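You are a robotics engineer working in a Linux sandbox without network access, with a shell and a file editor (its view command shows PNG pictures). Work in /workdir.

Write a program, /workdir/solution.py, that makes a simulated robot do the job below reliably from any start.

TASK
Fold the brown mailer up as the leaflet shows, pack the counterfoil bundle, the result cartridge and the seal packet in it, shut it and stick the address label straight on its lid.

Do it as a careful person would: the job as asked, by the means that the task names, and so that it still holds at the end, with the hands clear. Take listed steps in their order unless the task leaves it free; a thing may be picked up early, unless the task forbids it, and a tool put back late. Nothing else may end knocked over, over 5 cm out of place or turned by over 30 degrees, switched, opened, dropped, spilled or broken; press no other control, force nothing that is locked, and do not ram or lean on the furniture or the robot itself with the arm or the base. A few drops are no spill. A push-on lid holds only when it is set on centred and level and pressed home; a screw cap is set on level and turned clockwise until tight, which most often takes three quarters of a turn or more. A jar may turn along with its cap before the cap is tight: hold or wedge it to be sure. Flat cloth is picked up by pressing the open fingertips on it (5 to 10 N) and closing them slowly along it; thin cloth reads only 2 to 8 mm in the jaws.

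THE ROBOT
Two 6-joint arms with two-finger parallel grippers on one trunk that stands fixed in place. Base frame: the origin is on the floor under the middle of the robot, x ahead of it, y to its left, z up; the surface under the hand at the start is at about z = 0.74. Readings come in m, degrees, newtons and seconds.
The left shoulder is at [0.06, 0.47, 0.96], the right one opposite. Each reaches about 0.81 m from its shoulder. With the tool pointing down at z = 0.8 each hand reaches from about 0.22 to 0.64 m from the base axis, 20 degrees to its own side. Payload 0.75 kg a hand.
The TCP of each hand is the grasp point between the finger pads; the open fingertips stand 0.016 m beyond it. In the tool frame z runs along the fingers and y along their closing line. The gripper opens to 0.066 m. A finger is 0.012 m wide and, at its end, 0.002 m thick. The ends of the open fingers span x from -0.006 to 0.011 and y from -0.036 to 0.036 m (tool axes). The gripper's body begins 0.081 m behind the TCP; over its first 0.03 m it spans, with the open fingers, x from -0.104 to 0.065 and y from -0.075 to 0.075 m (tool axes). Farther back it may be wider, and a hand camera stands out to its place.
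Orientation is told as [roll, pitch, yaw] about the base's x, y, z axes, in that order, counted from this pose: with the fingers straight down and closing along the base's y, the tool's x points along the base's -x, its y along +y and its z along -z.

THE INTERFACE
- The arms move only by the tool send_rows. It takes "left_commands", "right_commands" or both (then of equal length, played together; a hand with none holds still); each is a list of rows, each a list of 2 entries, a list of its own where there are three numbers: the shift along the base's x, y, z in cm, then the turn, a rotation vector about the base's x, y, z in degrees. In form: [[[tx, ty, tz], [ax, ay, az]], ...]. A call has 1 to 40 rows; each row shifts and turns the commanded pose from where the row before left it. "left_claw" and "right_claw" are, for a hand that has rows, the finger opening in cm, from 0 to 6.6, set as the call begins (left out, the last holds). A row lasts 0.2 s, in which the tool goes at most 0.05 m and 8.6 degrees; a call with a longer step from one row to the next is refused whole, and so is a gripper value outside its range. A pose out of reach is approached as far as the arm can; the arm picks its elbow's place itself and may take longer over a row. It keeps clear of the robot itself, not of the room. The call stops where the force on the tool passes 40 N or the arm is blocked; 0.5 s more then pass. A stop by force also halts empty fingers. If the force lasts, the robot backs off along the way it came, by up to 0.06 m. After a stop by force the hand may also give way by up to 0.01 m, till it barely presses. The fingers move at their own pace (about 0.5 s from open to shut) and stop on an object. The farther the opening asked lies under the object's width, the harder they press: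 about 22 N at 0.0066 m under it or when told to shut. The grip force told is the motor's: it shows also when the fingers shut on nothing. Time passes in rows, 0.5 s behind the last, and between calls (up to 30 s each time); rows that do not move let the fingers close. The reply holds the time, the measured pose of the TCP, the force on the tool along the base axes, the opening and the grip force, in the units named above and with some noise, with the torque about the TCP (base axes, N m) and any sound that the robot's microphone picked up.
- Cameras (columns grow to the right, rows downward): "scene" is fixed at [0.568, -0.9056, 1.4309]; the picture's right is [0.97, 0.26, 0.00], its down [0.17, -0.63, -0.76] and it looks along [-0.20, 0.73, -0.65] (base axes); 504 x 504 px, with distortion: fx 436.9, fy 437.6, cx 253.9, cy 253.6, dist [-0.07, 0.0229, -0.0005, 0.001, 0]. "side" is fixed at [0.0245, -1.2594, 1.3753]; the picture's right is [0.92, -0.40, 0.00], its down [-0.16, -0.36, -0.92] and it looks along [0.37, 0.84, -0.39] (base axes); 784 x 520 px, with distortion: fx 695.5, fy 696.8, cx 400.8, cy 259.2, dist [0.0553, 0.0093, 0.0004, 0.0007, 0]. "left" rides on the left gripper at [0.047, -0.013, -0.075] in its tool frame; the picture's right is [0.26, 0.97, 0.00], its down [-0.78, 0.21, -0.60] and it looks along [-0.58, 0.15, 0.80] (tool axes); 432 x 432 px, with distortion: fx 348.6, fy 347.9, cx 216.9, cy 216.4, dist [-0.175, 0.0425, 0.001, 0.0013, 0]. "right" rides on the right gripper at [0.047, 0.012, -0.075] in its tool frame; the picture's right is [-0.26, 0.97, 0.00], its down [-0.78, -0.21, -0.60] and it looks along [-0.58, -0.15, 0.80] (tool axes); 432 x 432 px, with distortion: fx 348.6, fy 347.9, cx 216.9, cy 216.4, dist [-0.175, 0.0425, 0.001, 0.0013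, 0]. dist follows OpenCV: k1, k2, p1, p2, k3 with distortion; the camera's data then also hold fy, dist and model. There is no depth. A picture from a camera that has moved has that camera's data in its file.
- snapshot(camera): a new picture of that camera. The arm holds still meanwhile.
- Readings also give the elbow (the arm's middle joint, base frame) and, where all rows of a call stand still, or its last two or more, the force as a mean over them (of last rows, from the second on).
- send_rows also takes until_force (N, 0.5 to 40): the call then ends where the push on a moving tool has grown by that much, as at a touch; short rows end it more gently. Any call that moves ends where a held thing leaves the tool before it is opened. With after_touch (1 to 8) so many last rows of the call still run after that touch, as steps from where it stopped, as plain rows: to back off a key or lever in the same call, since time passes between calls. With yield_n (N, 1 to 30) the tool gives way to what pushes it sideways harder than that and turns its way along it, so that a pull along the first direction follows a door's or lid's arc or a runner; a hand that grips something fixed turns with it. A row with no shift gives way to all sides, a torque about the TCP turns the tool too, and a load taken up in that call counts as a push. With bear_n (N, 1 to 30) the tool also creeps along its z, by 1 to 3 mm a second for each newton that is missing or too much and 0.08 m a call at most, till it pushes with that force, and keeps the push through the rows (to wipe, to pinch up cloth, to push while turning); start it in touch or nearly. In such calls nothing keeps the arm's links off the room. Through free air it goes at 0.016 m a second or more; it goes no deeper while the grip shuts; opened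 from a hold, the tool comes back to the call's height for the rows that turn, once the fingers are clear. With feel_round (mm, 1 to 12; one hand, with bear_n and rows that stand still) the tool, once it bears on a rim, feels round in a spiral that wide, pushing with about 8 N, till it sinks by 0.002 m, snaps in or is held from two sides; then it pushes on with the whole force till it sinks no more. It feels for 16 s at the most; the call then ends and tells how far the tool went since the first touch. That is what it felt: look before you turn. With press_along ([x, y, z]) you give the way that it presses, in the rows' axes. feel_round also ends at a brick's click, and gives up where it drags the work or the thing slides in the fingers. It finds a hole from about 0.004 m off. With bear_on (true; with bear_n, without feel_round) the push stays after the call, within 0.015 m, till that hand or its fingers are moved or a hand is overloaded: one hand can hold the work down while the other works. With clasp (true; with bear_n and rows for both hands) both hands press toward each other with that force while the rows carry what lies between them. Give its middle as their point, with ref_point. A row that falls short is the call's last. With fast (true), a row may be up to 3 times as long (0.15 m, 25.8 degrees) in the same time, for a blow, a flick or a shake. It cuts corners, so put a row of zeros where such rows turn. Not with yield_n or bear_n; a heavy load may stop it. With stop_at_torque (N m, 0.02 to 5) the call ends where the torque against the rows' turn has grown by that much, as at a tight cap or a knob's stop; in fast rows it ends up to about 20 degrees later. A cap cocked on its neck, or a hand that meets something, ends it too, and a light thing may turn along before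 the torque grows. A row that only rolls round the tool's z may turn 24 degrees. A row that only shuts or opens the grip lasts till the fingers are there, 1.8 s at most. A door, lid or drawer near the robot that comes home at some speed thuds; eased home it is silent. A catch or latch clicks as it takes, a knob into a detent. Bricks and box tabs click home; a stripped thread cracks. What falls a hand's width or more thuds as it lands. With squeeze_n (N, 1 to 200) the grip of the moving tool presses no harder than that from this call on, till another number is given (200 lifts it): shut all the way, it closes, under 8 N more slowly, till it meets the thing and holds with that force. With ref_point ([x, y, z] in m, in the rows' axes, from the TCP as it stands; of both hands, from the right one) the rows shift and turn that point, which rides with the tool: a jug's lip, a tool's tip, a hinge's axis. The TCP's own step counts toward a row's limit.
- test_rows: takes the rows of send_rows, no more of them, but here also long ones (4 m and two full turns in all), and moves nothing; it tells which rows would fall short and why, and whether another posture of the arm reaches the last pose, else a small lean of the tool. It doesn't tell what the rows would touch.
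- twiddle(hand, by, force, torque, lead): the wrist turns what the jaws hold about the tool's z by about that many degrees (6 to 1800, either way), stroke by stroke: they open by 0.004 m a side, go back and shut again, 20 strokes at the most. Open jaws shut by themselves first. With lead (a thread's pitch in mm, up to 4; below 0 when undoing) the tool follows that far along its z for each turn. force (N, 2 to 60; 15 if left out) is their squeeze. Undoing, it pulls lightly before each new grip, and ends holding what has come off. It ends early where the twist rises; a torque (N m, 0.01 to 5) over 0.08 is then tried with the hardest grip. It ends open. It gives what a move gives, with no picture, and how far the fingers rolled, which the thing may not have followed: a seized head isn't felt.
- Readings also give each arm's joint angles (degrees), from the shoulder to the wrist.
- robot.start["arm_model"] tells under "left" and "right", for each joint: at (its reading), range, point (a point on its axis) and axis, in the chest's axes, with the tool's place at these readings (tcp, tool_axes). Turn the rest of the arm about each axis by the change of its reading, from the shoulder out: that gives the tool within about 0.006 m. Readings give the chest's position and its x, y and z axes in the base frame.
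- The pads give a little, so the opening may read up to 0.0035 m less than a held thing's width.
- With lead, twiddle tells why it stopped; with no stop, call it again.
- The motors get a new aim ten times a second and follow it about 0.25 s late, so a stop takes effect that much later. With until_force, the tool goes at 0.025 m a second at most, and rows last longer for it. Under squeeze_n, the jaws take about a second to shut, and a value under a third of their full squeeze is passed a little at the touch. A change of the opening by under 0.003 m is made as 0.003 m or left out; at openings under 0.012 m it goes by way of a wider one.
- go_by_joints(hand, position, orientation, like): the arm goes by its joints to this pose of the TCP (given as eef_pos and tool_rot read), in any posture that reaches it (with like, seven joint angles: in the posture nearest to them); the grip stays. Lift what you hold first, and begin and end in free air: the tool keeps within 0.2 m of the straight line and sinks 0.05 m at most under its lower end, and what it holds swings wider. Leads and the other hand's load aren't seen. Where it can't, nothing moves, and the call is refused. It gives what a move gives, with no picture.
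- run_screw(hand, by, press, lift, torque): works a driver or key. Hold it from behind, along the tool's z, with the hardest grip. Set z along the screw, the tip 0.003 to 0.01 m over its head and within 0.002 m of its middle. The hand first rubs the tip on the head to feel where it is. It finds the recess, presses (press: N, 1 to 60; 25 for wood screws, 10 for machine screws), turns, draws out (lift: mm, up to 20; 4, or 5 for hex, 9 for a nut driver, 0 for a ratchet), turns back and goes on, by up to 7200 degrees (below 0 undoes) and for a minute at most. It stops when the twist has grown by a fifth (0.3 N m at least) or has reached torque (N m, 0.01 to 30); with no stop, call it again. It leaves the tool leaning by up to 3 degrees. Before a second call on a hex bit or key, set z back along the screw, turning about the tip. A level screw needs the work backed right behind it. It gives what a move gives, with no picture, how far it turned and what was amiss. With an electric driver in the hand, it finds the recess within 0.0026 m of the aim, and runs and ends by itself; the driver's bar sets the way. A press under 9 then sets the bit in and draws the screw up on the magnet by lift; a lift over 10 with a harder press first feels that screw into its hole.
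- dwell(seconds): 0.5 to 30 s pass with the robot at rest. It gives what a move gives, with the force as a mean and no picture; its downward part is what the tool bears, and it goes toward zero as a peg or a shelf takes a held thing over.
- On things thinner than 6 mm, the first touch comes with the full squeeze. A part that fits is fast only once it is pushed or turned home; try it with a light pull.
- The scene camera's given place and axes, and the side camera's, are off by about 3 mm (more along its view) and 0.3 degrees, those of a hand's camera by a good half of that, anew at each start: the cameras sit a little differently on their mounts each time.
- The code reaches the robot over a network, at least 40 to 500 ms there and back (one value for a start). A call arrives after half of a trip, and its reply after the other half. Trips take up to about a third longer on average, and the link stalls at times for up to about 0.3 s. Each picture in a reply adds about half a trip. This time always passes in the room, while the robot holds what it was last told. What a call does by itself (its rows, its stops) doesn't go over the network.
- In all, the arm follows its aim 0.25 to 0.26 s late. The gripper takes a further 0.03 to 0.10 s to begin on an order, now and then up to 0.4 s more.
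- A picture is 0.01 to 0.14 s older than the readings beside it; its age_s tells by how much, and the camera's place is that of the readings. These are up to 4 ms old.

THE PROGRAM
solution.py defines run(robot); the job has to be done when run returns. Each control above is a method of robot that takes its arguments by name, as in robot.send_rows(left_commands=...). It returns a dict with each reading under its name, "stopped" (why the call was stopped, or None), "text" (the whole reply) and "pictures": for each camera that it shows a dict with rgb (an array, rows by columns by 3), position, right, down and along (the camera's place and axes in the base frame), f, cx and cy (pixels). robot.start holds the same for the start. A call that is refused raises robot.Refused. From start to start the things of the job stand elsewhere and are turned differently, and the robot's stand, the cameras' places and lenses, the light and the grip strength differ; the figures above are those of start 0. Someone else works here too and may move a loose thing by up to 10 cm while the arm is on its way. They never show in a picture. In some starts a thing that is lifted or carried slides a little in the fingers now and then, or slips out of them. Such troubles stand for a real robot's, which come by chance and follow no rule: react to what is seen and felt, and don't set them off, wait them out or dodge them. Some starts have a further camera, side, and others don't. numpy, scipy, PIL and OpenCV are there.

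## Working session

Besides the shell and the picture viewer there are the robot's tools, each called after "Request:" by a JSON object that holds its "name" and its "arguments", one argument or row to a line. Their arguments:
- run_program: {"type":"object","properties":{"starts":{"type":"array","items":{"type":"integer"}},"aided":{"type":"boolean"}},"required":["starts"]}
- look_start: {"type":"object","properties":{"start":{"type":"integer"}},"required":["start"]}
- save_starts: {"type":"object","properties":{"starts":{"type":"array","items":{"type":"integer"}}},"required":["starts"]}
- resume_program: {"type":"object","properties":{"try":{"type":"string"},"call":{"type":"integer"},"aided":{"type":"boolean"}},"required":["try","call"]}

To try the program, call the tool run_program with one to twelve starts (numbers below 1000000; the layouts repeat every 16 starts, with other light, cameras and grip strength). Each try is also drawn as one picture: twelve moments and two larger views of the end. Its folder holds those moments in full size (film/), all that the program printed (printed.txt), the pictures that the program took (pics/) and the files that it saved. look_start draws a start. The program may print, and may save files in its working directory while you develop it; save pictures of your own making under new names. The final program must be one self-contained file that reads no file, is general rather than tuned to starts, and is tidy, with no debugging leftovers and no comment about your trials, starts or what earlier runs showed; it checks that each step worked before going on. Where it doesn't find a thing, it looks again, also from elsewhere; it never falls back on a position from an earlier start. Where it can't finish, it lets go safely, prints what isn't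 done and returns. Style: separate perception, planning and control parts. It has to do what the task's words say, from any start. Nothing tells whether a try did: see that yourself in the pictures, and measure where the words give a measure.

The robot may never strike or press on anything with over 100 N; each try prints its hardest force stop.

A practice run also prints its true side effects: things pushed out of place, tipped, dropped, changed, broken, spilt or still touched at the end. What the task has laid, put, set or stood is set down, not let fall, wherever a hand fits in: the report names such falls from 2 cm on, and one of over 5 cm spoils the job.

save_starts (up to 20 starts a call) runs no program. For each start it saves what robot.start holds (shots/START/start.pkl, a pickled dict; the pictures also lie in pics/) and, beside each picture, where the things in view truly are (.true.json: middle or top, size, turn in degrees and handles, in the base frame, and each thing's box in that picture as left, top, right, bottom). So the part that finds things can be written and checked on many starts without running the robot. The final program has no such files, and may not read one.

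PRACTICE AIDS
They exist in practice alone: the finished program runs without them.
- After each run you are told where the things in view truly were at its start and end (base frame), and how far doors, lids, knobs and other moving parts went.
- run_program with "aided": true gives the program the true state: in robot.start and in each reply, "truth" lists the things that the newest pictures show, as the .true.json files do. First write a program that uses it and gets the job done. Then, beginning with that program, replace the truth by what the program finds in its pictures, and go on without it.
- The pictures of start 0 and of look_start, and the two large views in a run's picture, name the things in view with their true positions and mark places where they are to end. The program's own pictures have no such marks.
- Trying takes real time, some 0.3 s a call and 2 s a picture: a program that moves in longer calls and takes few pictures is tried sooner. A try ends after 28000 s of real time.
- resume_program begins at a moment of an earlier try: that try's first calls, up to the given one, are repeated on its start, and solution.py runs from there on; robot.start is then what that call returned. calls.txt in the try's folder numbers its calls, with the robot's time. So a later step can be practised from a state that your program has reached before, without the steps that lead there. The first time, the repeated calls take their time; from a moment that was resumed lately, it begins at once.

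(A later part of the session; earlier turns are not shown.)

```bash
cd /workdir && cat src/6_job.py
```

```text
# --------------------------------------------------------------------------------------------
# The job
# --------------------------------------------------------------------------------------------

WORK_PLACE = Pose.flat(0, 395, 0)
SURVEY_LOOKS = (((0, 12, 0), 330, 20, 400), ((10, 10, 0), 90, 30, 400))
CALIBRATION_LOOKS = (((0, 0, 0), 120, 60, 270), ((40, 8, 0), 80, 0, 280),
                     ((15, 28, 0), 110, 0, 250), ((-10, 0, 90), 90, -20, 250),
                     ((10, -15, 180), 120, 60, 260))


class Worker:
    """Moves and looks, in the mailer's frame."""

    def __init__(self, robot):
        self.rig = Rig(robot)
        self.place, self.angles, self.locked = WORK_PLACE, dict.fromkeys(PANELS, 0), set()

    def move(self, paths, opening=None, **options):
        self.rig.move({hand: [aim.within(self.place) for aim in np.ravel(path)]
                       for hand, path in paths.items()}, opening, **options)

    def go(self, hand, path, opening=None, **options):
        self.move({hand: path}, opening, **options)

    def both(self, path_of, opening=None, **options):
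        self.move({hand: path_of(hand) for hand in SIDE}, opening, **options)

    def aim(self, hand):
        return self.rig.arms[hand].aim.within(self.place.inverse())

    def tips(self, hand):
        return self.place.inner(self.rig.arms[hand].tips.p)

    def lag(self, hand):
        """How far the fingertips are from their aim."""
        return self.tips(hand) - self.aim(hand).p

    def finger(self, hand, side):
        """Where one fingertip is, the one toward side."""
        across = self.aim(hand).R[:, 1]
        return self.tips(hand) + across * np.sign(across @ side) * self.rig.arms[hand].opening / 2

    def above(self, hand, height=125):
        aim = self.aim(hand)
        return aim.shifted(max(0, height - aim.p[2]) * Z)

    def rise(self):
        self.both(lambda hand: [self.aim(hand).shifted(2 * Z), self.above(hand)])

    def way_off(self, hand, shift=110 * Z):
        return [self.aim(hand).shifted(part) for part in (2 * Z, 12 * Z, shift)]

    def creep(self, hand, way, distance):
        """Pushes harder bit by bit, till the fingertips have gone so far."""
        way, start = unit(way), self.tips(hand)
        for _ in range(10):
            if (self.tips(hand) - start) @ way > distance - .3:
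                return
            aim = self.aim(hand)
            self.go(hand, aim.shifted(ZERO, aim.push + 1.8 * way))

    def look_round(self, looks):
        views = []
        for angles, x, y, distance in looks:
            self.both(lambda hand: looking_at(hand, vec(SIDE[hand] * x, y, 0),
                                              hand_axes(hand, *angles), distance),
                      FULL_OPENING, rest=1)
            views += [self.rig.view(hand) for hand in SIDE]
        return views

    def lookout(self, hand, spin=90):
        if self.angles['back wall'] < 30:
            return looking_at(hand, vec(125 * SIDE[hand], 40, 0), hand_axes(hand, 8, 0, spin), 290)
        return looking_at(hand, vec(75 * SIDE[hand], 10, 60), hand_axes(hand, 28, 0, spin), 300)

    def locate(self, hands=tuple(SIDE), unsure=()):
        """Sees where the mailer is and how it is folded, with hands that are clear of it."""
        doubts = {name: 3 for name in PANELS if abs(self.angles[name]) > 2 and name not in self.locked}
        doubts.update(dict.fromkeys(unsure, 25))
        views = []
        for spin, shift in ((90, ZERO), (50, 70 * Z), (130, 70 * Z)):
            self.move({hand: self.lookout(hand, spin).shifted(shift) for hand in hands}, FULL_OPENING, rest=1)
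            views += [self.rig.view(hand) for hand in hands]
            fit = MailerFit(views, self.place, self.angles, doubts)
            if fit.near().agreement > .62 or fit.far().agreement > .62:
                self.place, self.angles = fit.place, fit.angles
                return fit
        raise Failure('the mailer is lost from sight')


class Folder(Worker):
    """Folds the flat blank into an open box."""

    def slide_to(self, goal):
        """Slides the blank over the bench under the fingertips of both hands."""
        for _ in range(6):
            self.rise()
            self.locate()
            start, twist = self.place, np.clip(wrapped(goal.yaw - self.place.yaw), -50, 50)
            if norm(goal.p - start.p) < 7 and abs(twist) < 2.5:
                return

            def press(hand, part, height, force=0):
                frame = Pose(start.p + part * (goal.p - start.p), turn((part - .5) * twist * Z))
                return Aim((95 * SIDE[hand], 10, height), hand_axes(hand, 15), -force * Z).within(frame)

            def pull(hand, part):
                aim, way = press(hand, part, 4), press(hand, 1, 4).p - press(hand, 0, 4).p
                return aim.shifted(5 * way / max(norm(way), 10), -5 * Z)

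            self.rig.move({hand: [press(hand, 0, 125), press(hand, 0, 14)] for hand in SIDE}, 12)
            self.rig.move({hand: press(hand, 0, 4, 5) for hand in SIDE}, step=4)
            self.rig.move({hand: [pull(hand, part) for part in (.25, .5, .75, 1)] for hand in SIDE},
                          step=8, twist=4)
        raise Failure('the blank does not slide to the work place')

    def hold_base(self, hand, x, y, opening=50, tilt=15):
        """Pins the base to the bench with one hand, the other standing by."""
        self.rise()
        self.locate()
        spot = Aim((x * SIDE[hand], y, 5), hand_axes(hand, tilt, 0, 90))
        self.go(hand, [spot.shifted(115 * Z), spot.shifted(7 * Z)], opening)
        self.go(hand, spot.shifted(ZERO, -13 * Z), step=3)

    def lift_edge(self, hand, hinge, out, axes, length, tries):
        """Raises the free edge of a flat flap by pushing on it, so that a gap stays under it."""
        def at(x, z, push=ZERO):
            return finger_at(hinge + x * out + z * Z, axes, out, FULL_OPENING, push)

        self.go(hand, at(length + 8, 100), FULL_OPENING)
        for force, angle in tries:
            holder = self.aim(OTHER[hand])
            braced = holder.shifted(ZERO, holder.push + (force - 12) * (out - .5 * Z))
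            self.go(hand, at(length + 8, 12))
            self.go(hand, at(length + 5, -2, -3 * Z), step=4)
            floor = self.lag(hand)[2] - 2
            self.move({hand: at(length - 2, floor, -force * out - 3 * Z), OTHER[hand]: braced},
                      step=3)
            floor, slack = floor + self.lag(hand)[2], self.lag(hand) @ out - 2
            path = []
            for a in (0, 1.5, 3, *np.linspace(5, angle, 12)):
                c, n = cos_sin(a)
                push = -force * (c * out + n * Z) + min(a / 10, 1.5) * (c * Z - n * out)
                path.append(at(length * c + slack, floor + length * n, push))
            self.go(hand, path, step=5)
            self.move({hand: at(length + 10, floor + length * cos_sin(angle)[1] + 8),
                       OTHER[hand]: holder})

    def raise_front(self):
        """Bends the front wall far over and keeps it so, till its crease has set upright."""
        hinge = vec(-45, -51.5, 0)

        def at(x, z, push=ZERO, part=0):
            axes = hand_axes('left', 12 * part, -17 - 20 * part, 90)
            return finger_at(hinge - x * Y + z * Z, axes, -Y, 36, push)

        def under(a, force):
            c, n = cos_sin(a)
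            x, z = 65 * cos_sin(a) + 1.5 * cos_sin(a - 90) - 8 * cos_sin(max(a, 65))
            return at(x, max(0, z + 1.5), 3 * (c * Y - n * Z) + force * (c * Z + n * Y),
                      np.interp(a, (40, 130), (0, 1)))

        def wall():
            _, y, z = self.finger('left', -Y) - hinge
            return angle_of(-y, z - 1.5) + 1.5

        self.hold_base('right', 0, 58, 60)
        self.lift_edge('left', hinge, -Y, hand_axes('left', 0, -16, 90), 65, ((22, 28), (23, 34)))
        self.go('left', [at(76, 20), at(74, 1)], 36)
        self.go('left', [under(a, a / 11) for a in (7, 14, 21, 28, *range(35, 136, 10))], step=6)
        for force in (15, 16, 17, 18, 19, 20, 21):
            if wall() < 146:
                self.go('left', under(wall(), force), rest=2)
        self.rig.wait(30)
        self.go('left', [under(a, max(0, a - 90) / 4) for a in range(135, 60, -10)], step=10)
        self.rise()
        self.angles['front wall'] = 88
        self.locate(unsure=['front wall'])
        return self.angles['front wall'] > 85

    def fold_front_ear(self, hand):
        """Sweeps an ear of the upright front wall round and squeezes it onto the wall."""
        s = SIDE[hand]

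        def near(x, y, opening):
            return finger_at(vec(s * (85 + x), y - 51.5, 16), hand_axes(hand, 10, -10, 90), -Y, opening)

        def far(x, y, opening=FULL_OPENING):
            return finger_at(vec(s * (85 + x), y - 51.5, 28), hand_axes(hand, 16, 0, 90), Y, opening)

        self.go(hand, [near(44, -38, 60).shifted(90 * Z), near(44, -38, 60)], 60)
        self.go(hand, [near(44, 0, 60), near(40, 18, 60)], step=8)
        self.go(hand, [near(30, 32, 20), near(15, 40, 20)], 20, step=8)
        self.go(hand, [near(64, 30, 20), far(62, 5, 20)], step=15)
        self.go(hand, far(42, 5), FULL_OPENING)
        self.go(hand, [far(35, 16), far(22, 25), far(7, 30), far(-5, 34)], step=8)
        self.go(hand, far(-16, 29, 36), 36, step=8)
        self.go(hand, far(-24, 19, 23), 23, step=8)
        self.go(hand, far(-28, 7, 9), 0, rest=3)
        caught = self.rig.arms[hand].opening > 4
        self.go(hand, far(-28, 46), FULL_OPENING)
        self.go(hand, [far(-28, y, 30).shifted(27 * Z) for y in (22, 36, 36, 18)], 30, step=8)
        self.go(hand, self.above(hand), step=15)
        self.angles[f'{hand} front ear'] = 90
        self.locate([hand])
        return caught

    def bend_ear(self, hand, hinge):
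        """Gets a finger under a lifted ear and bends it right over, so that it stays upright."""
        out, axes = SIDE[hand] * X, hand_axes(hand, 25)

        def at(x, z, push=ZERO):
            return finger_at(hinge + x * out + z * Z, axes, out, FULL_OPENING, push)

        def under(a, force=0):
            depth = np.interp(a, (10, 90), (7, 12))
            x, z = 48 * cos_sin(a) + 1.5 * cos_sin(a - 90) - depth * cos_sin(max(a, 65))
            return at(x, max(0, z + 1.5), -force * max(cos_sin(a)[0], 0) * out)

        self.go(hand, [at(58, 12), at(56, -1, -Z)]
                + [under(a, 3) for a in (7, 18, 28, 40, 55, 70, 85)], step=6)
        self.go(hand, [under(a) for a in np.linspace(97, 176, 8)], step=12)
        self.go(hand, [under(a) for a in np.linspace(161, 65, 6)], step=20)
        self.go(hand, self.way_off(hand, 10 * out + 50 * Z))

    def fold_back_ear(self, hand):
        hinge, ear = vec(85 * SIDE[hand], 74, 0), f'{hand} back ear'
        self.lift_edge(hand, hinge, SIDE[hand] * X, hand_axes(hand, 16), 48, [(12, 33)])
        self.bend_ear(hand, hinge)
        self.angles[ear] = 89
        self.locate([hand], [ear])
        upright = self.angles[ear] > 25
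        self.angles[ear] = 89 * upright
        return upright

    def loosen_side(self, hand):
        """Bends a side's walls up a little, so that a finger fits under them later."""
        out, axes = SIDE[hand] * X, hand_axes(hand, 25)

        def at(x, z, push=ZERO):
            return finger_at(x * out + (0, 10, max(z, -1)), axes, out, FULL_OPENING, push)

        def under(a, push=ZERO):
            return at(*side_wall_point(a, .8 * a) - 9 * cos_sin(max(65, 1.8 * a)), push)

        self.lift_edge(hand, 138.5 * out + 10 * Y, out, hand_axes(hand, 16), 85, [(12, 38)])
        self.go(hand, [at(233, 12), at(230, -1)]
                + [under(a, -2 * out) for a in (2, *np.linspace(5, 55, 8))], step=8)
        self.go(hand, [under(45), under(35), at(235, 70), at(235, 130)])
        self.angles.update(zip(side_panels(hand), (20, 7, 5)))
        self.locate([hand], side_panels(hand)[:1])
        return self.angles[f'{hand} outer wall'] > 10

    def raise_back(self):
        """Turns the back wall up by its pinched ears. The left hand ends holding it upright."""
        def low(hand, wall, lean, force=0):
            return Aim(ear_point(hand, wall, 40, 12), hand_axes(hand, 0, lean, 180), -force * Z)

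        def high(wall, lean, force=0):
            return Aim(ear_point('left', wall, 30, 44), hand_axes('left', 0, lean, 180), -force * Z)

        self.rise()
        self.locate()
        self.both(lambda hand: Aim((140 * SIDE[hand], 20, 140), hand_axes(hand, 0, 0, 180)))
        self.both(lambda hand: [low(hand, 0, 10).shifted(70 * Z), low(hand, 0, 10)], 26)
        self.rig.grip(SIDE, 0)
        self.both(lambda hand: [low(hand, wall, 10 - .97 * wall, 2 + wall / 7)
                                for wall in range(5, 46, 5)], step=3, twist=3)
        self.move({'left': low('left', 45, -33), 'right': low('right', 45, -33, 13)})
        self.rig.grip(['left'], 16)
        self.go('left', high(45, 10), step=10)
        self.rig.grip(['left'], 0)
        for wall, lean in ((53, -24), (61, -13), (70, -4)):
            self.move({'left': high(wall, 55 - wall, wall / 3 - 12), 'right': low('right', wall, lean, 13)},
                      step=3, twist=3)
        self.move({'left': high(70, -15, 16), 'right': low('right', 70, -4)})
        self.rig.grip(['right'], 16)
        self.go('right', self.way_off('right', vec(0, -5, 70)) + [Aim((170, -20, 130), hand_axes('right', 10, -3, 170))])
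        self.go('left', [high(79, -21, 16), high(88, -26, 16)], step=3, twist=3)
        self.angles['back wall'] = 82
        self.locate(['right'], ['back wall'])
        self.creep('left', vec(0, -.35, -1), .8 * (87 - self.angles['back wall']))
        self.angles['back wall'] = 87
        self.locate(['right'])

    def turned_to_reach(self, hand, aim_for):
        """The aim with the camera as far round toward the lid as the wrist allows."""
        for spin in range(180, 130, -2):
            q = self.rig.arms[hand].posture(aim_for(spin).within(self.place))
            if q is not None and -167 < q[5] < 100:
                break
        return aim_for(spin)

    def roll_side(self, hand):
        """Pushes an outer wall up, rolls the inner wall over the ears and seats its tab."""
        s, y = SIDE[hand], -10

        def inner_finger(x, z, tilt, opening):
            return self.turned_to_reach(hand, lambda spin: finger_at(
                vec(s * x, y, z), hand_axes(hand, tilt, -3, spin), -s * X, opening))

        def poke(wall):
            knee = max(15, .3 * wall)
            x, z = side_wall_point(wall, knee) - 13 * cos_sin(max(84, wall + knee))
            return inner_finger(x + 2.5, z, 30, 16)

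        self.go(hand, [inner_finger(235, 130, 30, 16), inner_finger(235, 50, 30, 16), poke(20)], 16)
        self.go(hand, [poke(wall) for wall in (30, 40, 50, 60, 70, 80, 88)], step=12)
        self.go(hand, inner_finger(*side_wall_point(89, 34, 34) + (2.5, 0), 30, 16), step=8)
        for knee, along, tilt, slack in ((55, 38, 30, 4), (70, 41, 30, 3), (90, 44, 30, 2), (105, 46, 26, 1),
                                         (120, 47, 21, 0), (135, 47, 16, 0), (147, 46, 11, 0), (158, 45, 7, 0)):
            x, z = side_wall_point(90, knee, along)
            opening = min(FULL_OPENING, (89.5 + slack - x) / cos_sin(tilt)[0])
            self.go(hand, inner_finger(x, z, tilt, opening), opening, step=6)

    def seat_tab(self, hand):
        """Squeezes a rolled side slowly till its tab is over the slot, and presses that home."""
        def astride(x, z, force=0):
            return Aim((SIDE[hand] * x, -10, z), hand_axes(hand, 0, -3, 180), -force * Z)

        self.go(hand, astride(76, 22), 29, step=5)
        for x, z, squeeze in ((80, 21, 7), (82, 20, 9), (84, 19, 11), (85, 18, 13), (85, 17, 15), (85, 16, 18),
                              (85, 15, 9), (85, 14, 6), (85, 13, 4), (85, 12, 3), (85, 11, 2), (85, 10, 1)):
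            self.go(hand, astride(x, z, squeeze), 0, rest=3, squeeze_n=squeeze)
        self.go(hand, astride(85, 10), 20, squeeze_n=200)
        self.go(hand, [astride(85, 60), astride(85, 84).shifted(-8 * Y)])
        self.rig.clicked = False
        self.go(hand, astride(83.5, 84).shifted(-8 * Y), 0)
        for z, force in ((74, 0), (69, 3), (68, 8), (68, 13)):
            self.go(hand, astride(83.5, z).shifted(-8 * Y, -force * Z), step=3, rest=2)
        self.go(hand, self.way_off(hand, vec(0, -10, 40)))
        self.angles.update(zip(side_panels(hand), (89.5, 87, 92.5)))
        self.locked.update(side_panels(hand), [f'{hand} front ear', f'{hand} back ear'])
        return self.rig.clicked

    def aside(self, hand):
        return Aim((170 * SIDE[hand], -30, 130), hand_axes(hand, 10, -3, 170))

    def hold_wall(self, hand, y, z=48):
        """Grips a finished side wall from above and bears down on it."""
        spot = Aim((84.5 * SIDE[hand], y, z), hand_axes(hand, 0, -27, 180))
        self.go(hand, [self.above(hand), spot.shifted(vec(0, -15, 45)), spot], 28)
        self.rig.grip([hand], 0)
        self.go(hand, spot.shifted(ZERO, -10 * Z))

    def let_go(self, hand):
        self.go(hand, self.aim(hand).shifted(ZERO))
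        self.rig.grip([hand], 26)
        self.go(hand, [self.aim(hand).shifted(vec(0, -10, 60)), self.aside(hand)])

    def beside_lid(self, hand, x, y, z, tilt, opening):
        """The aim with the near finger so far out from a wing's hinge and before the lid's middle."""
        upright = panel_poses(self.angles)['lid'] * panel_poses({'back wall': 90})['lid'].inverse()
        return finger_at(vec(SIDE[hand] * (77 + x), 51.5 - y, z), hand_axes(hand, tilt, 0, 90), -Y,
                         opening).within(upright)

    def hold_lid(self, hand):
        """Grips the upright lid from the side, over its flat wing."""
        self.go(hand, [self.beside_lid(hand, x, 15, 120, 80, 30) for x in (100, 70, -16)], 30)
        self.rig.grip([hand], 0)
        self.go(hand, self.aim(hand).shifted(ZERO, -8 * Z))

    def bend_tuck(self, hand, most):
        """Bends the tuck flap over the held lid, far enough to stay part way."""
        def behind(angle, gap=0, force=0):
            flap = panel_poses({**self.angles, 'tuck flap': angle})['tuck flap']
            return finger_at(flap.outer((-30 * SIDE[hand], 263, -1.5 - gap)), hand_axes(hand, 25, 0, 90), Y,
                             FULL_OPENING, force * flap.R[:, 2])

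        start = behind(self.angles['tuck flap'], 12)
        self.go(hand, [self.above(hand, 250), start.shifted(40 * Z), start])
        self.go(hand, [behind(a, 0, 4) for a in np.linspace(self.angles['tuck flap'], most, 9)], step=7)
        self.go(hand, [behind(a, 3) for a in np.linspace(most - 12, 45, 4)]
                + [start.shifted(vec(0, -30, 25)), self.lookout(hand).shifted(110 * Z)], step=15)

    def fold_wing(self, hand):
        """Sweeps a wing round and squeezes it onto the lid."""
        def at(x, y, opening=46):
            return self.beside_lid(hand, x, y, 120, 70, opening)

        self.go(hand, [at(100, -22), at(75, -22), at(46, -22)], 46)
        self.go(hand, [at(*r * cos_sin(a) + 2.5 * cos_sin(a - 90))
                       for a, r in ((0, 47), (20, 47), (40, 45), (60, 42), (80, 39), (100, 38), (120, 39), (135, 40))], step=6)
        self.go(hand, at(-33, 18, 22), 22)
        self.go(hand, at(-38, 7, 9), 0, rest=2)
        self.go(hand, self.aim(hand).shifted(ZERO, -6 * Z))

    def free_wings(self):
        def at(hand, x, y, opening):
            return self.beside_lid(hand, x, y, 120, 70, opening)

        self.both(lambda hand: at(hand, -38, 7, 9))
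        self.both(lambda hand: at(hand, -30, 26, 34), 34)
        self.both(lambda hand: [at(hand, x, y, 50) for x, y in ((-14, 38), (20, 40), (90, 40))], 50, step=10)

    def fold_lid_flaps(self):
        self.hold_lid('left')
        self.locate(['right'], ['lid'])
        self.bend_tuck('right', 106)
        self.angles['tuck flap'] = 55
        self.locate(['right'], ['tuck flap', 'lid'])
        self.fold_wing('right')
        self.go('left', self.aim('left').shifted(ZERO))
        self.rig.grip(['left'], 30)
        self.go('left', self.beside_lid('left', 80, 15, 120, 80, 30))
        self.angles['right lid wing'] = 172
        self.locate(['left'], ['lid'])
        self.fold_wing('left')
        self.rig.wait(1)
        self.free_wings()
        self.angles.update({'left lid wing': 92, 'right lid wing': 92})
        self.locate(unsure=['lid', 'left lid wing', 'right lid wing'])

    def bear_on_wall(self, hand):
        """Holds the box down by the top of a side wall, clear of the lid."""
        s = SIDE[hand]
        spot = Aim((81.5 * s, -2, 72), hand_axes(hand, 62, 0, 90))
        self.go(hand, [spot.shifted(vec(60 * s, 0, 25)), spot.shifted(vec(3 * s, 0, 8))], 56)
        self.go(hand, spot.shifted(ZERO, vec(-1.5 * s, 0, -10)), step=3)

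    def tuck_in(self):
        """Brings the lid down by the fold of its tuck flap, which is bent to pass the front wall."""
        def over_fold(lid, bend, lean):
            poses = panel_poses({'back wall': 90, 'lid': lid, 'tuck flap': bend})
            axes = hand_axes('right', 22, lean, 90)
            near, across = poses['tuck flap'].outer((5, 252, -1.5)), turn(-lean * X) @ Y
            opening = -(poses['lid'].inner(near)[2] + 1.5) / (across @ poses['lid'].R[:, 2])
            return finger_at(near, axes, -Y, opening, -4 * Z), opening

        self.bear_on_wall('left')
        self.locate(['right'], ['lid'])
        lid = self.angles['back wall'] + self.angles['lid'] - 90
        start = over_fold(lid, 110, 3)[0].shifted(6 * Y)
        self.go('right', [self.above('right', 235), start.shifted(vec(100, 0, 80)), start.shifted(70 * Z)], 52)
        self.go('right', start, step=8)
        for pose in ((lid + 3, 112, 1), (22, 112, -8), (38, 115, -16), (50, 118, -22), (58, 117, -25), (68, 106, -28)):
            self.go('right', *over_fold(*pose), step=4)
        self.rig.grip(['right'], 58)
        self.go('right', self.aim('right').shifted(vec(0, -25, 60)), step=10)
        self.angles.update({'lid': 68, 'tuck flap': 100})
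        self.locate(['right'], ['lid', 'tuck flap'])

    def press_lid(self):
        def on_lid(lid, gap=0, force=0):
            pose = panel_poses({'back wall': 90, 'lid': lid})['lid']
            return Aim(pose.outer((0, 196, -1.5 - gap)), hand_axes('right', 0, -10, 180), -force * Z)

        lid = self.angles['back wall'] + self.angles['lid'] - 90
        self.go('left', self.way_off('left', vec(-80, 0, 40)))
        self.go('right', [on_lid(lid, 12).shifted(vec(100, 0, 40)), on_lid(lid, 12)], 50)
        self.go('right', [on_lid(lid), on_lid(lid + 3, 0, 6), on_lid(90, 0, 12)], step=4, rest=2)
        self.go('right', self.way_off('right', 70 * Z))
        self.angles.update({'lid': 90, 'tuck flap': 90})
        self.locate(unsure=['lid'])
```

Request:
{"name": "resume_program", "arguments": {
  "try": "056_start3",
  "call": 194,
  "aided": true
}}

```text
start 3: the program ran to its end; ended at 408 s after 27 calls; force stops 0; side effects: returns box left back ear is still touched; returns box right side is still touched; returns box right inner is still touched; picture: runs/057_start3/film.png
truly, at the start (base frame, m): brown mailer middle [0.337, -0.001, 0.741], turned -89.0 degrees; counterfoil bundle middle [0.413, 0.277, 0.748], turned 15.0 degrees; brown mailer inside top [0.341, -0.001, 0.743], turned -89.0 degrees; result cartridge middle [0.472, 0.382, 0.748], turned -10.0 degrees; seal packet middle [0.528, 0.241, 0.748], turned 38.0 degrees; address label middle [0.43, -0.353, 0.815], turned -99.0 degrees; brown mailer left inner wall middle [0.334, 0.191, 0.741], turned to -0.0 degrees (shut 90.0, open 0.0); brown mailer right front ear middle [0.255, -0.11, 0.741], turned to -0.0 degrees (shut 90.0, open 0.0); brown mailer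 front wall middle [0.253, -0.002, 0.741], turned to -0.0 degrees (shut 90.0, open 0.0); brown mailer right outer wall middle [0.338, -0.122, 0.741], turned to -0.0 degrees (shut 90.0, open 0.0); brown mailer left wall top middle [0.335, 0.156, 0.741], turned to -0.0 degrees (shut 90.0, open 0.0); brown mailer right wall top middle [0.338, -0.158, 0.741], turned to -0.0 degrees (shut 90.0, open 0.0); brown mailer right inner wall middle [0.339, -0.193, 0.741], turned to -0.0 degrees (shut 90.0, open 0.0); brown mailer right back ear middle [0.42, -0.108, 0.741], turned to 0.0 degrees (shut 90.0, open 0.0); brown mailer left outer wall middle [0.335, 0.12, 0.741], turned to -0.0 degrees (shut 90.0, open 0.0); brown mailer left back ear middle [0.418, 0.107, 0.741], turned to 0.0 degrees (shut 90.0, open 0.0)
truly, at the end (base frame, m): brown mailer middle [0.37, -0.015, 0.764], turned -89.0 degrees; counterfoil bundle middle [0.412, 0.278, 0.748], turned 15.0 degrees; brown mailer inside top [0.374, -0.014, 0.765], turned -89.0 degrees; result cartridge middle [0.472, 0.382, 0.748], turned -10.0 degrees; seal packet middle [0.528, 0.241, 0.748], turned 38.0 degrees; address label middle [0.43, -0.353, 0.815], turned -99.0 degrees; brown mailer right front ear middle [0.343, -0.09, 0.816], turned to 89.4 degrees (shut 90.0, open 0.0); brown mailer right outer wall middle [0.372, -0.092, 0.818], turned to 88.9 degrees (shut 90.0, open 0.0); brown mailer right inner wall middle [0.371, -0.077, 0.817], turned to 83.8 degrees (shut 90.0, open 0.0); brown mailer right wall top middle [0.371, -0.081, 0.849], turned to 80.6 degrees (shut 90.0, open 0.0); brown mailer left back ear middle [0.397, 0.079, 0.771], turned to 81.4 degrees (shut 90.0, open 0.0); brown mailer right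 back ear middle [0.4, -0.089, 0.815], turned to 89.4 degrees (shut 90.0, open 0.0); brown mailer left front ear middle [0.339, 0.075, 0.772], turned to 90.2 degrees (shut 90.0, open 0.0); brown mailer left outer wall middle [0.368, 0.103, 0.744], turned to 19.6 degrees (shut 90.0, open 0.0); brown mailer left lid wing middle [0.419, 0.113, 0.849], turned to 0.1 degrees (shut 90.0, open 0.0); brown mailer left wall top middle [0.367, 0.139, 0.747], turned to 3.0 degrees (shut 90.0, open 0.0)
truly, parts that move: brown mailer left inner wall turns from 90 (shut) to 0 (open) degrees: -0 at the start, -0 to 12 on the way, 12 at the end; brown mailer right front ear turns from 90 (shut) to 0 (open) degrees: -0 at the start, -0 to 90.7 on the way, 89.4 at the end; brown mailer front wall turns from 90 (shut) to 0 (open) degrees: -0 at the start, -0 to 90.3 on the way, 90 at the end; brown mailer right outer wall turns from 90 (shut) to 0 (open) degrees: -0 at the start, -0 to 90.4 on the way, 88.9 at the end; brown mailer left wall top turns from 90 (shut) to 0 (open) degrees: -0 at the start, -0 to 3.1 on the way, 3 at the end; brown mailer right wall top turns from 90 (shut) to 0 (open) degrees: -0 at the start, -0 to 99.1 on the way, 80.6 at the end; brown mailer right inner wall turns from 90 (shut) to 0 (open) degrees: -0 at the start, -0 to 84.2 on the way, 83.8 at the end; brown mailer right back ear turns from 90 (shut) to 0 (open) degrees: 0 at the start, 0 to 91.4 on the way, 89.4 at the end
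```

```bash
cd /workdir && ./lg 057 194 | grep -v -e ' locate' -e ' rise' | cut -c1-330; cat runs/057_start3/printed.txt | tail -20; cat dev/x4.py; cat dev/harness.py
```

```text
195 roll_side |R 212,-18,45 e-1,0,0 F2,-4,3 w16 | bw=88 fw=90 lbe=88 lfe=90 liw=12 low=25 lwt=3 riw=11 rwt=3 LID=88 box=1,378,1 cb=-278,412,8,105,0 rc=-382,472,8,80,0 sp=-241,528,8,128,0 al=
196 roll_side |R 80,-8,114 e2,0,-2 F3,-5,1 w16 | riw=18 row=88 rwt=9
197 roll_side |R 78,-9,98 e0,-1,0 F1,0,4 w16 | rfe=91 riw=20 row=90 rwt=12
198 roll_side |R 72,-8,86 e0,1,2 F3,-4,4 w45 | riw=29 rwt=25 bw=90 LID=90
199 roll_side |R 69,-8,75 e0,1,1 F4,-2,4 w54 | rbe=90 rwt=39
200 roll_side |R 64,-9,60 e0,1,3 F3,-2,4 w61 | rwt=56
201 roll_side |R 65,-7,49 e1,1,1 F4,-3,3 w58 | rwt=73
202 roll_side |R 65,-7,39 e1,2,1 F4,-4,3 w52 | riw=27 rwt=89
203 roll_side |R 69,-7,32 e-1,2,1 F2,-1,3 w44 | lbe=90 riw=32 rwt=99 box=-2,377,0
204 roll_side |R 74,-6,29 e-1,1,2 F3,-2,3 w34 | riw=46
205 roll_side |R 77,-8,27 e-2,1,2 F2,-3,2 w27 | riw=57
== seatr at call 205
206 seat_tab |R 78,-9,24 e-1,-1,2 F4,-3,3 w30 | top=98.9 d=32.5 w=30.1
207 seat_tab |R 78,-9,24 e-4,-2,3 F-8,4,0 w24 | rfe=89 riw=64 top=97.7 d=27.9 w=23.5
208 seat_tab |R 78,-10,23 e-5,-2,3 F-11,8,2 w23 | rwt=97 top=97.1 d=27.8 w=23.2
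209 seat_tab |R 79,-9,23 e-7,-2,4 F-12,6,3 w23 | top=96.5 d=27.5 w=23.0
210 seat_tab |R 79,-9,23 e-8,-3,5 F-9,4,6 w22 | riw=66 top=95.7 d=27.1 w=22.5
211 seat_tab |R 79,-9,23 e-8,-3,6 F-5,2,16 w22 | rwt=95 top=95.2 d=26.9 w=22.3
212 seat_tab |R 79,-9,23 e-8,-3,7 F-4,0,25 w22 | riw=68 top=94.4 d=26.7 w=22.1
213 seat_tab |R 78,-9,22 e-8,-3,7 F-3,-2,18 w22 | top=93.6 d=26.4 w=22.5
214 seat_tab |R 78,-9,21 e-8,-3,7 F-3,-1,16 w23 | riw=70 rwt=93 top=93.2 d=26.3 w=23.0
215 seat_tab |R 77,-9,19 e-8,-3,6 F-5,0,12 w24 | top=92.8 d=26.2 w=23.9
216 seat_tab |R 77,-9,17 e-8,-3,5 F-5,1,9 w25 | top=92.5 d=26.0 w=24.6
217 seat_tab |R 77,-9,16 e-8,-3,5 F-6,1,7 w25 | top=92.3 d=26.0 w=24.8
218 seat_tab |R 77,-9,16 e-9,-3,6 F-6,1,8 w25 | top=92.1 d=25.9 w=24.8
219 seat_tab |R 78,-9,16 e-8,-3,6 F-5,1,13 w23 | riw=77 rwt=88 top=88.3 d=24.1 w=22.8
220 seat_tab |R 70,-12,70 e5,0,-14 F4,-4,0 w21 | lbe=81 low=20 riw=84 rwt=80 box=19,371,1 tilt=15 top=80.4 d=24.4 w=20.7
   !! ['stopped in row 3 (right hand): the held thing left the tool; the commanded pose is now the measured one']
EXC Stopped('stopped in row 3 (right hand): the held thing left the tool; the commanded pose is now the measured one') [('seatr', 1363), ('seat_tab', 1139), ('go', 836), ('move', 832), ('mov
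def begin(job, tape):
    for h in SIDE: job.rig.anchor(h)
    C = job.rig.calibration
    job.place = C.see_blank(job.look_round(SURVEY_LOOKS + CALIBRATION_LOOKS) + [job.rig.view('scene')])
    if tape.truth: tape.shift = Pose(job.place.p - true_pose(tape.truth['brown mailer']).p); log('shift', tape.shift.p.round(1), len(C.sightings[0]))
def ok(b):
    if not b: raise Failure('check')
def front(job,tape): job.slide_to(Pose.flat(0,403,0)); ok(job.raise_front()); job.slide_to(Pose.flat(0,375,0))
def ears(job,tape):
    job.hold_base('right',70,20); ok(job.fold_back_ear('left'))
    job.hold_base('left',70,4,42); ok(job.fold_back_ear('right'))
    for h in ('right','left'): job.hold_base(OTHER[h],30,45); ok(job.fold_front_ear(h)); ok(job.loosen_side(h))
def back(job,tape): job.raise_back()
def rollr(job,tape): job.roll_side('right')
def seatr(job,tape): ok(job.seat_tab('right'))
def rolll(job,tape): job.go('right',job.aside('right')); job.locate(['right']); job.go('right',job.aside('right')); job.hold_wall('right',20); job.let_go('left'); job.locate(['left']); job.roll_side('left')
def seatl(job,tape): ok(job.seat_tab('left')); job.go('left',job.aside('left')); job.let_go('right'); job.locate()
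def flaps(job,tape): job.fold_lid_flaps(); job.rig.view('scene')
def shut(job,tape): job.tuck_in(); job.rig.view('scene')
def press(job,tape): job.press_lid()
JOB,STAGES=Folder,[begin,front,ears,back,rollr,seatr,rolll,seatl,flaps,shut,press,end]; run=practice(JOB,STAGES)

# ---------------- practice harness (never part of the final program)
import pickle, glob, inspect, traceback, io
def log(*a):
    with open('log.txt', 'a') as f: print(*a, file=f)
def ints(v): return ','.join('%d' % round(x) for x in v)
def short(n): return ''.join(w[0] for w in n.split())
def true_pose(t): return Pose.flat(-1000*t['centre'][1], 1000*t['centre'][0], t['yaw']+90)
class Tape:
    def __init__(s, robot):
        s.robot = robot; s.Refused = robot.Refused; s.f = open('tape.pkl', 'wb'); s.n = -1; s.truth = {}; s.seen = {}; s.job = None; s.shift = Pose(ZERO)
        s.start = s.keep(dict(robot.start))
    def keep(s, r):
        s.n += 1; pickle.dump((s.n, r), s.f); s.f.flush()
        s.fresh = {t['name'].replace('brown mailer ', ''): t for t in r.get('truth', [])}; s.truth.update(s.fresh); return r
    def true_place(s): return s.shift * true_pose(s.truth['brown mailer'])
    def state(s, tag, hands):
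        j = s.job; o = '%d %s' % (s.n, tag); B = s.true_place() if 'brown mailer' in s.truth else j.place
        for h in hands:
            a = j.rig.arms[h]
            o += ' |%s %s e%s F%s w%.0f' % (h[0].upper(), ints(B.inner(a.tips.p)), ints((a.tips.p - a.aim.p) @ B.R), ints(a.force @ B.R), a.opening)
        now = {short(n): round(t['now']) for n, t in sorted(s.fresh.items()) if 'now' in t}
        if 'brown mailer' in s.truth:
            T = true_pose(s.truth['brown mailer'])
            for n, t in s.fresh.items():
                k = n.split()[1][0] + 'w' if n.endswith(' ear') else 'LID' if n.endswith('wing') else 0
                if k and k not in now: u = (ROBOT.R @ t['axis']) @ T.R; now[k] = round(angle_of(u[1] * (-1 if k == 'fw' else 1), u[2]) + 3) % 180 - 3
            now.update(box=ints((*B.p[:2], B.yaw)), tilt=s.truth['brown mailer']['tilt'])
            for n in ('counterfoil bundle', 'result cartridge', 'seal packet', 'address label'):
                if n in s.fresh:
                    t = s.fresh[n]; P = true_pose(t); Q = T.inverse() * P; P = Q if norm(Q.p) < 90 else P; now[short(n)] = ints((*P.p[:2], 1000*t['centre'][2]-740, P.yaw, t['tilt']))
        ch = {k: v for k, v in now.items() if (k not in s.seen or abs(vec(*v.split(',')) - vec(*s.seen[k].split(','))).max() > 1 if isinstance(v, str) else abs(s.seen.get(k, 0) - v) > 1)}
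        s.seen.update(ch)
        if tag.startswith('seat'):
            a, b = (s.truth[n]['now'] for n in side_panels(hands[0])[1:]); ch.update(top=a, d=round(7 * cos_sin(a)[1] + 66 * cos_sin(a + b)[1], 1), w=round(j.rig.arms[hands[0]].opening, 1))
        log(o, '|', ' '.join('%s=%s' % kv for kv in ch.items()))
    def __getattr__(s, name):
        def call(**k):
            r = s.keep(getattr(s.robot, name)(**k))
            if name in ('send_rows', 'dwell') and s.job:
                f = inspect.currentframe().f_back
                while f.f_code.co_name in ('move', 'go', 'both', 'grip', 'wait', 'send', '<lambda>'): f = f.f_back
                for a in s.job.rig.arms.values(): a.read(r)
                s.state(f.f_code.co_name[:11], [h for h in SIDE if h + '_commands' in k])
                extra = [l[:110] for l in r['text'].split('\n') if not l.startswith(('time', 'left_', 'right_', 'chest', 'left joints', 'right joints', 'stops so'))]
                if extra: log('   !!', extra)
            return r
        return call
def practice(cls, stages, old=None, at=None):
    def run(robot):
        tape = Tape(robot); G = globals()
        class Out(pickle.Pickler):
            def persistent_id(s, o): return 'tape' if o is tape else o.__name__ if isinstance(o, type) and G.get(o.__name__) is o else None
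        class In(pickle.Unpickler):
            def persistent_load(s, n): return tape if n == 'tape' else G.get(n, cls)
        job = cls(tape); todo = list(stages)
        if old and robot.start.get('time', 1) > 0:
            was, tape.n, tape.truth, tape.shift = In(open(glob.glob('/workdir/runs/%s*/at_%s.pkl' % (old, at))[0], 'rb')).load()
            vars(job).update(vars(was)); todo = todo[[f.__name__ for f in todo].index(at):]
        tape.job = job; view, locate = Rig.view, Worker.locate
        def saving(rig, camera):
            v = view(rig, camera); pickle.dump(dict(n=tape.n, camera=camera, q=v.q, pose=(v.pose.p, v.pose.R), warmth=v.bench_warmth, place=(*job.place.p[:2], job.place.yaw), shift=tape.shift.p, truth=dict(tape.truth), fresh=set(tape.fresh), angles=dict(job.angles),
                tips={h: (a.tips.p, a.tips.R, a.opening) for h, a in job.rig.arms.items()}), open('view%03d.pkl' % tape.n, 'wb')); return v
        told = {}
        def locating(s, *a, **k):
            r = locate(s, *a, **k); o = '%d  SEE ag%.2f' % (tape.n, FITS[-1].agreement if FITS else 0)
            if 'brown mailer' in tape.fresh: d = tape.true_place().inverse() * s.place; o += ' err %.1f,%.1f,%.1f' % (*d.p[:2], d.yaw)
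            else: o += ' at ' + ints((*s.place.p[:2], s.place.yaw))
            ch = {n: a for n, a in s.angles.items() if abs(a - told.get(n, 0)) > (1.2 if n in ('front wall', 'back wall', 'lid') else 4)}; told.update(ch)
            log(o, ' '.join('%s~%.0f' % (short(n), a) for n, a in ch.items())); return r
        FITS = []; init = MailerFit.__init__
        def noting(s, *a, **k): FITS[:] = [s]; init(s, *a, **k)
        Rig.view, Worker.locate, MailerFit.__init__ = saving, locating, noting
        try:
            for f in todo:
                with open('at_%s.pkl' % f.__name__, 'wb') as file: Out(file).dump((job, tape.n, tape.truth, tape.shift))
                log('== %s at call %d' % (f.__name__, tape.n)); f(job, tape)
        except Exception as e: log('EXC', repr(e), [(t.name, t.lineno) for t in traceback.extract_tb(e.__traceback__)][1:]); job.rig.view('scene')
    return run
def end(job, tape): job.rig.view('scene')
```

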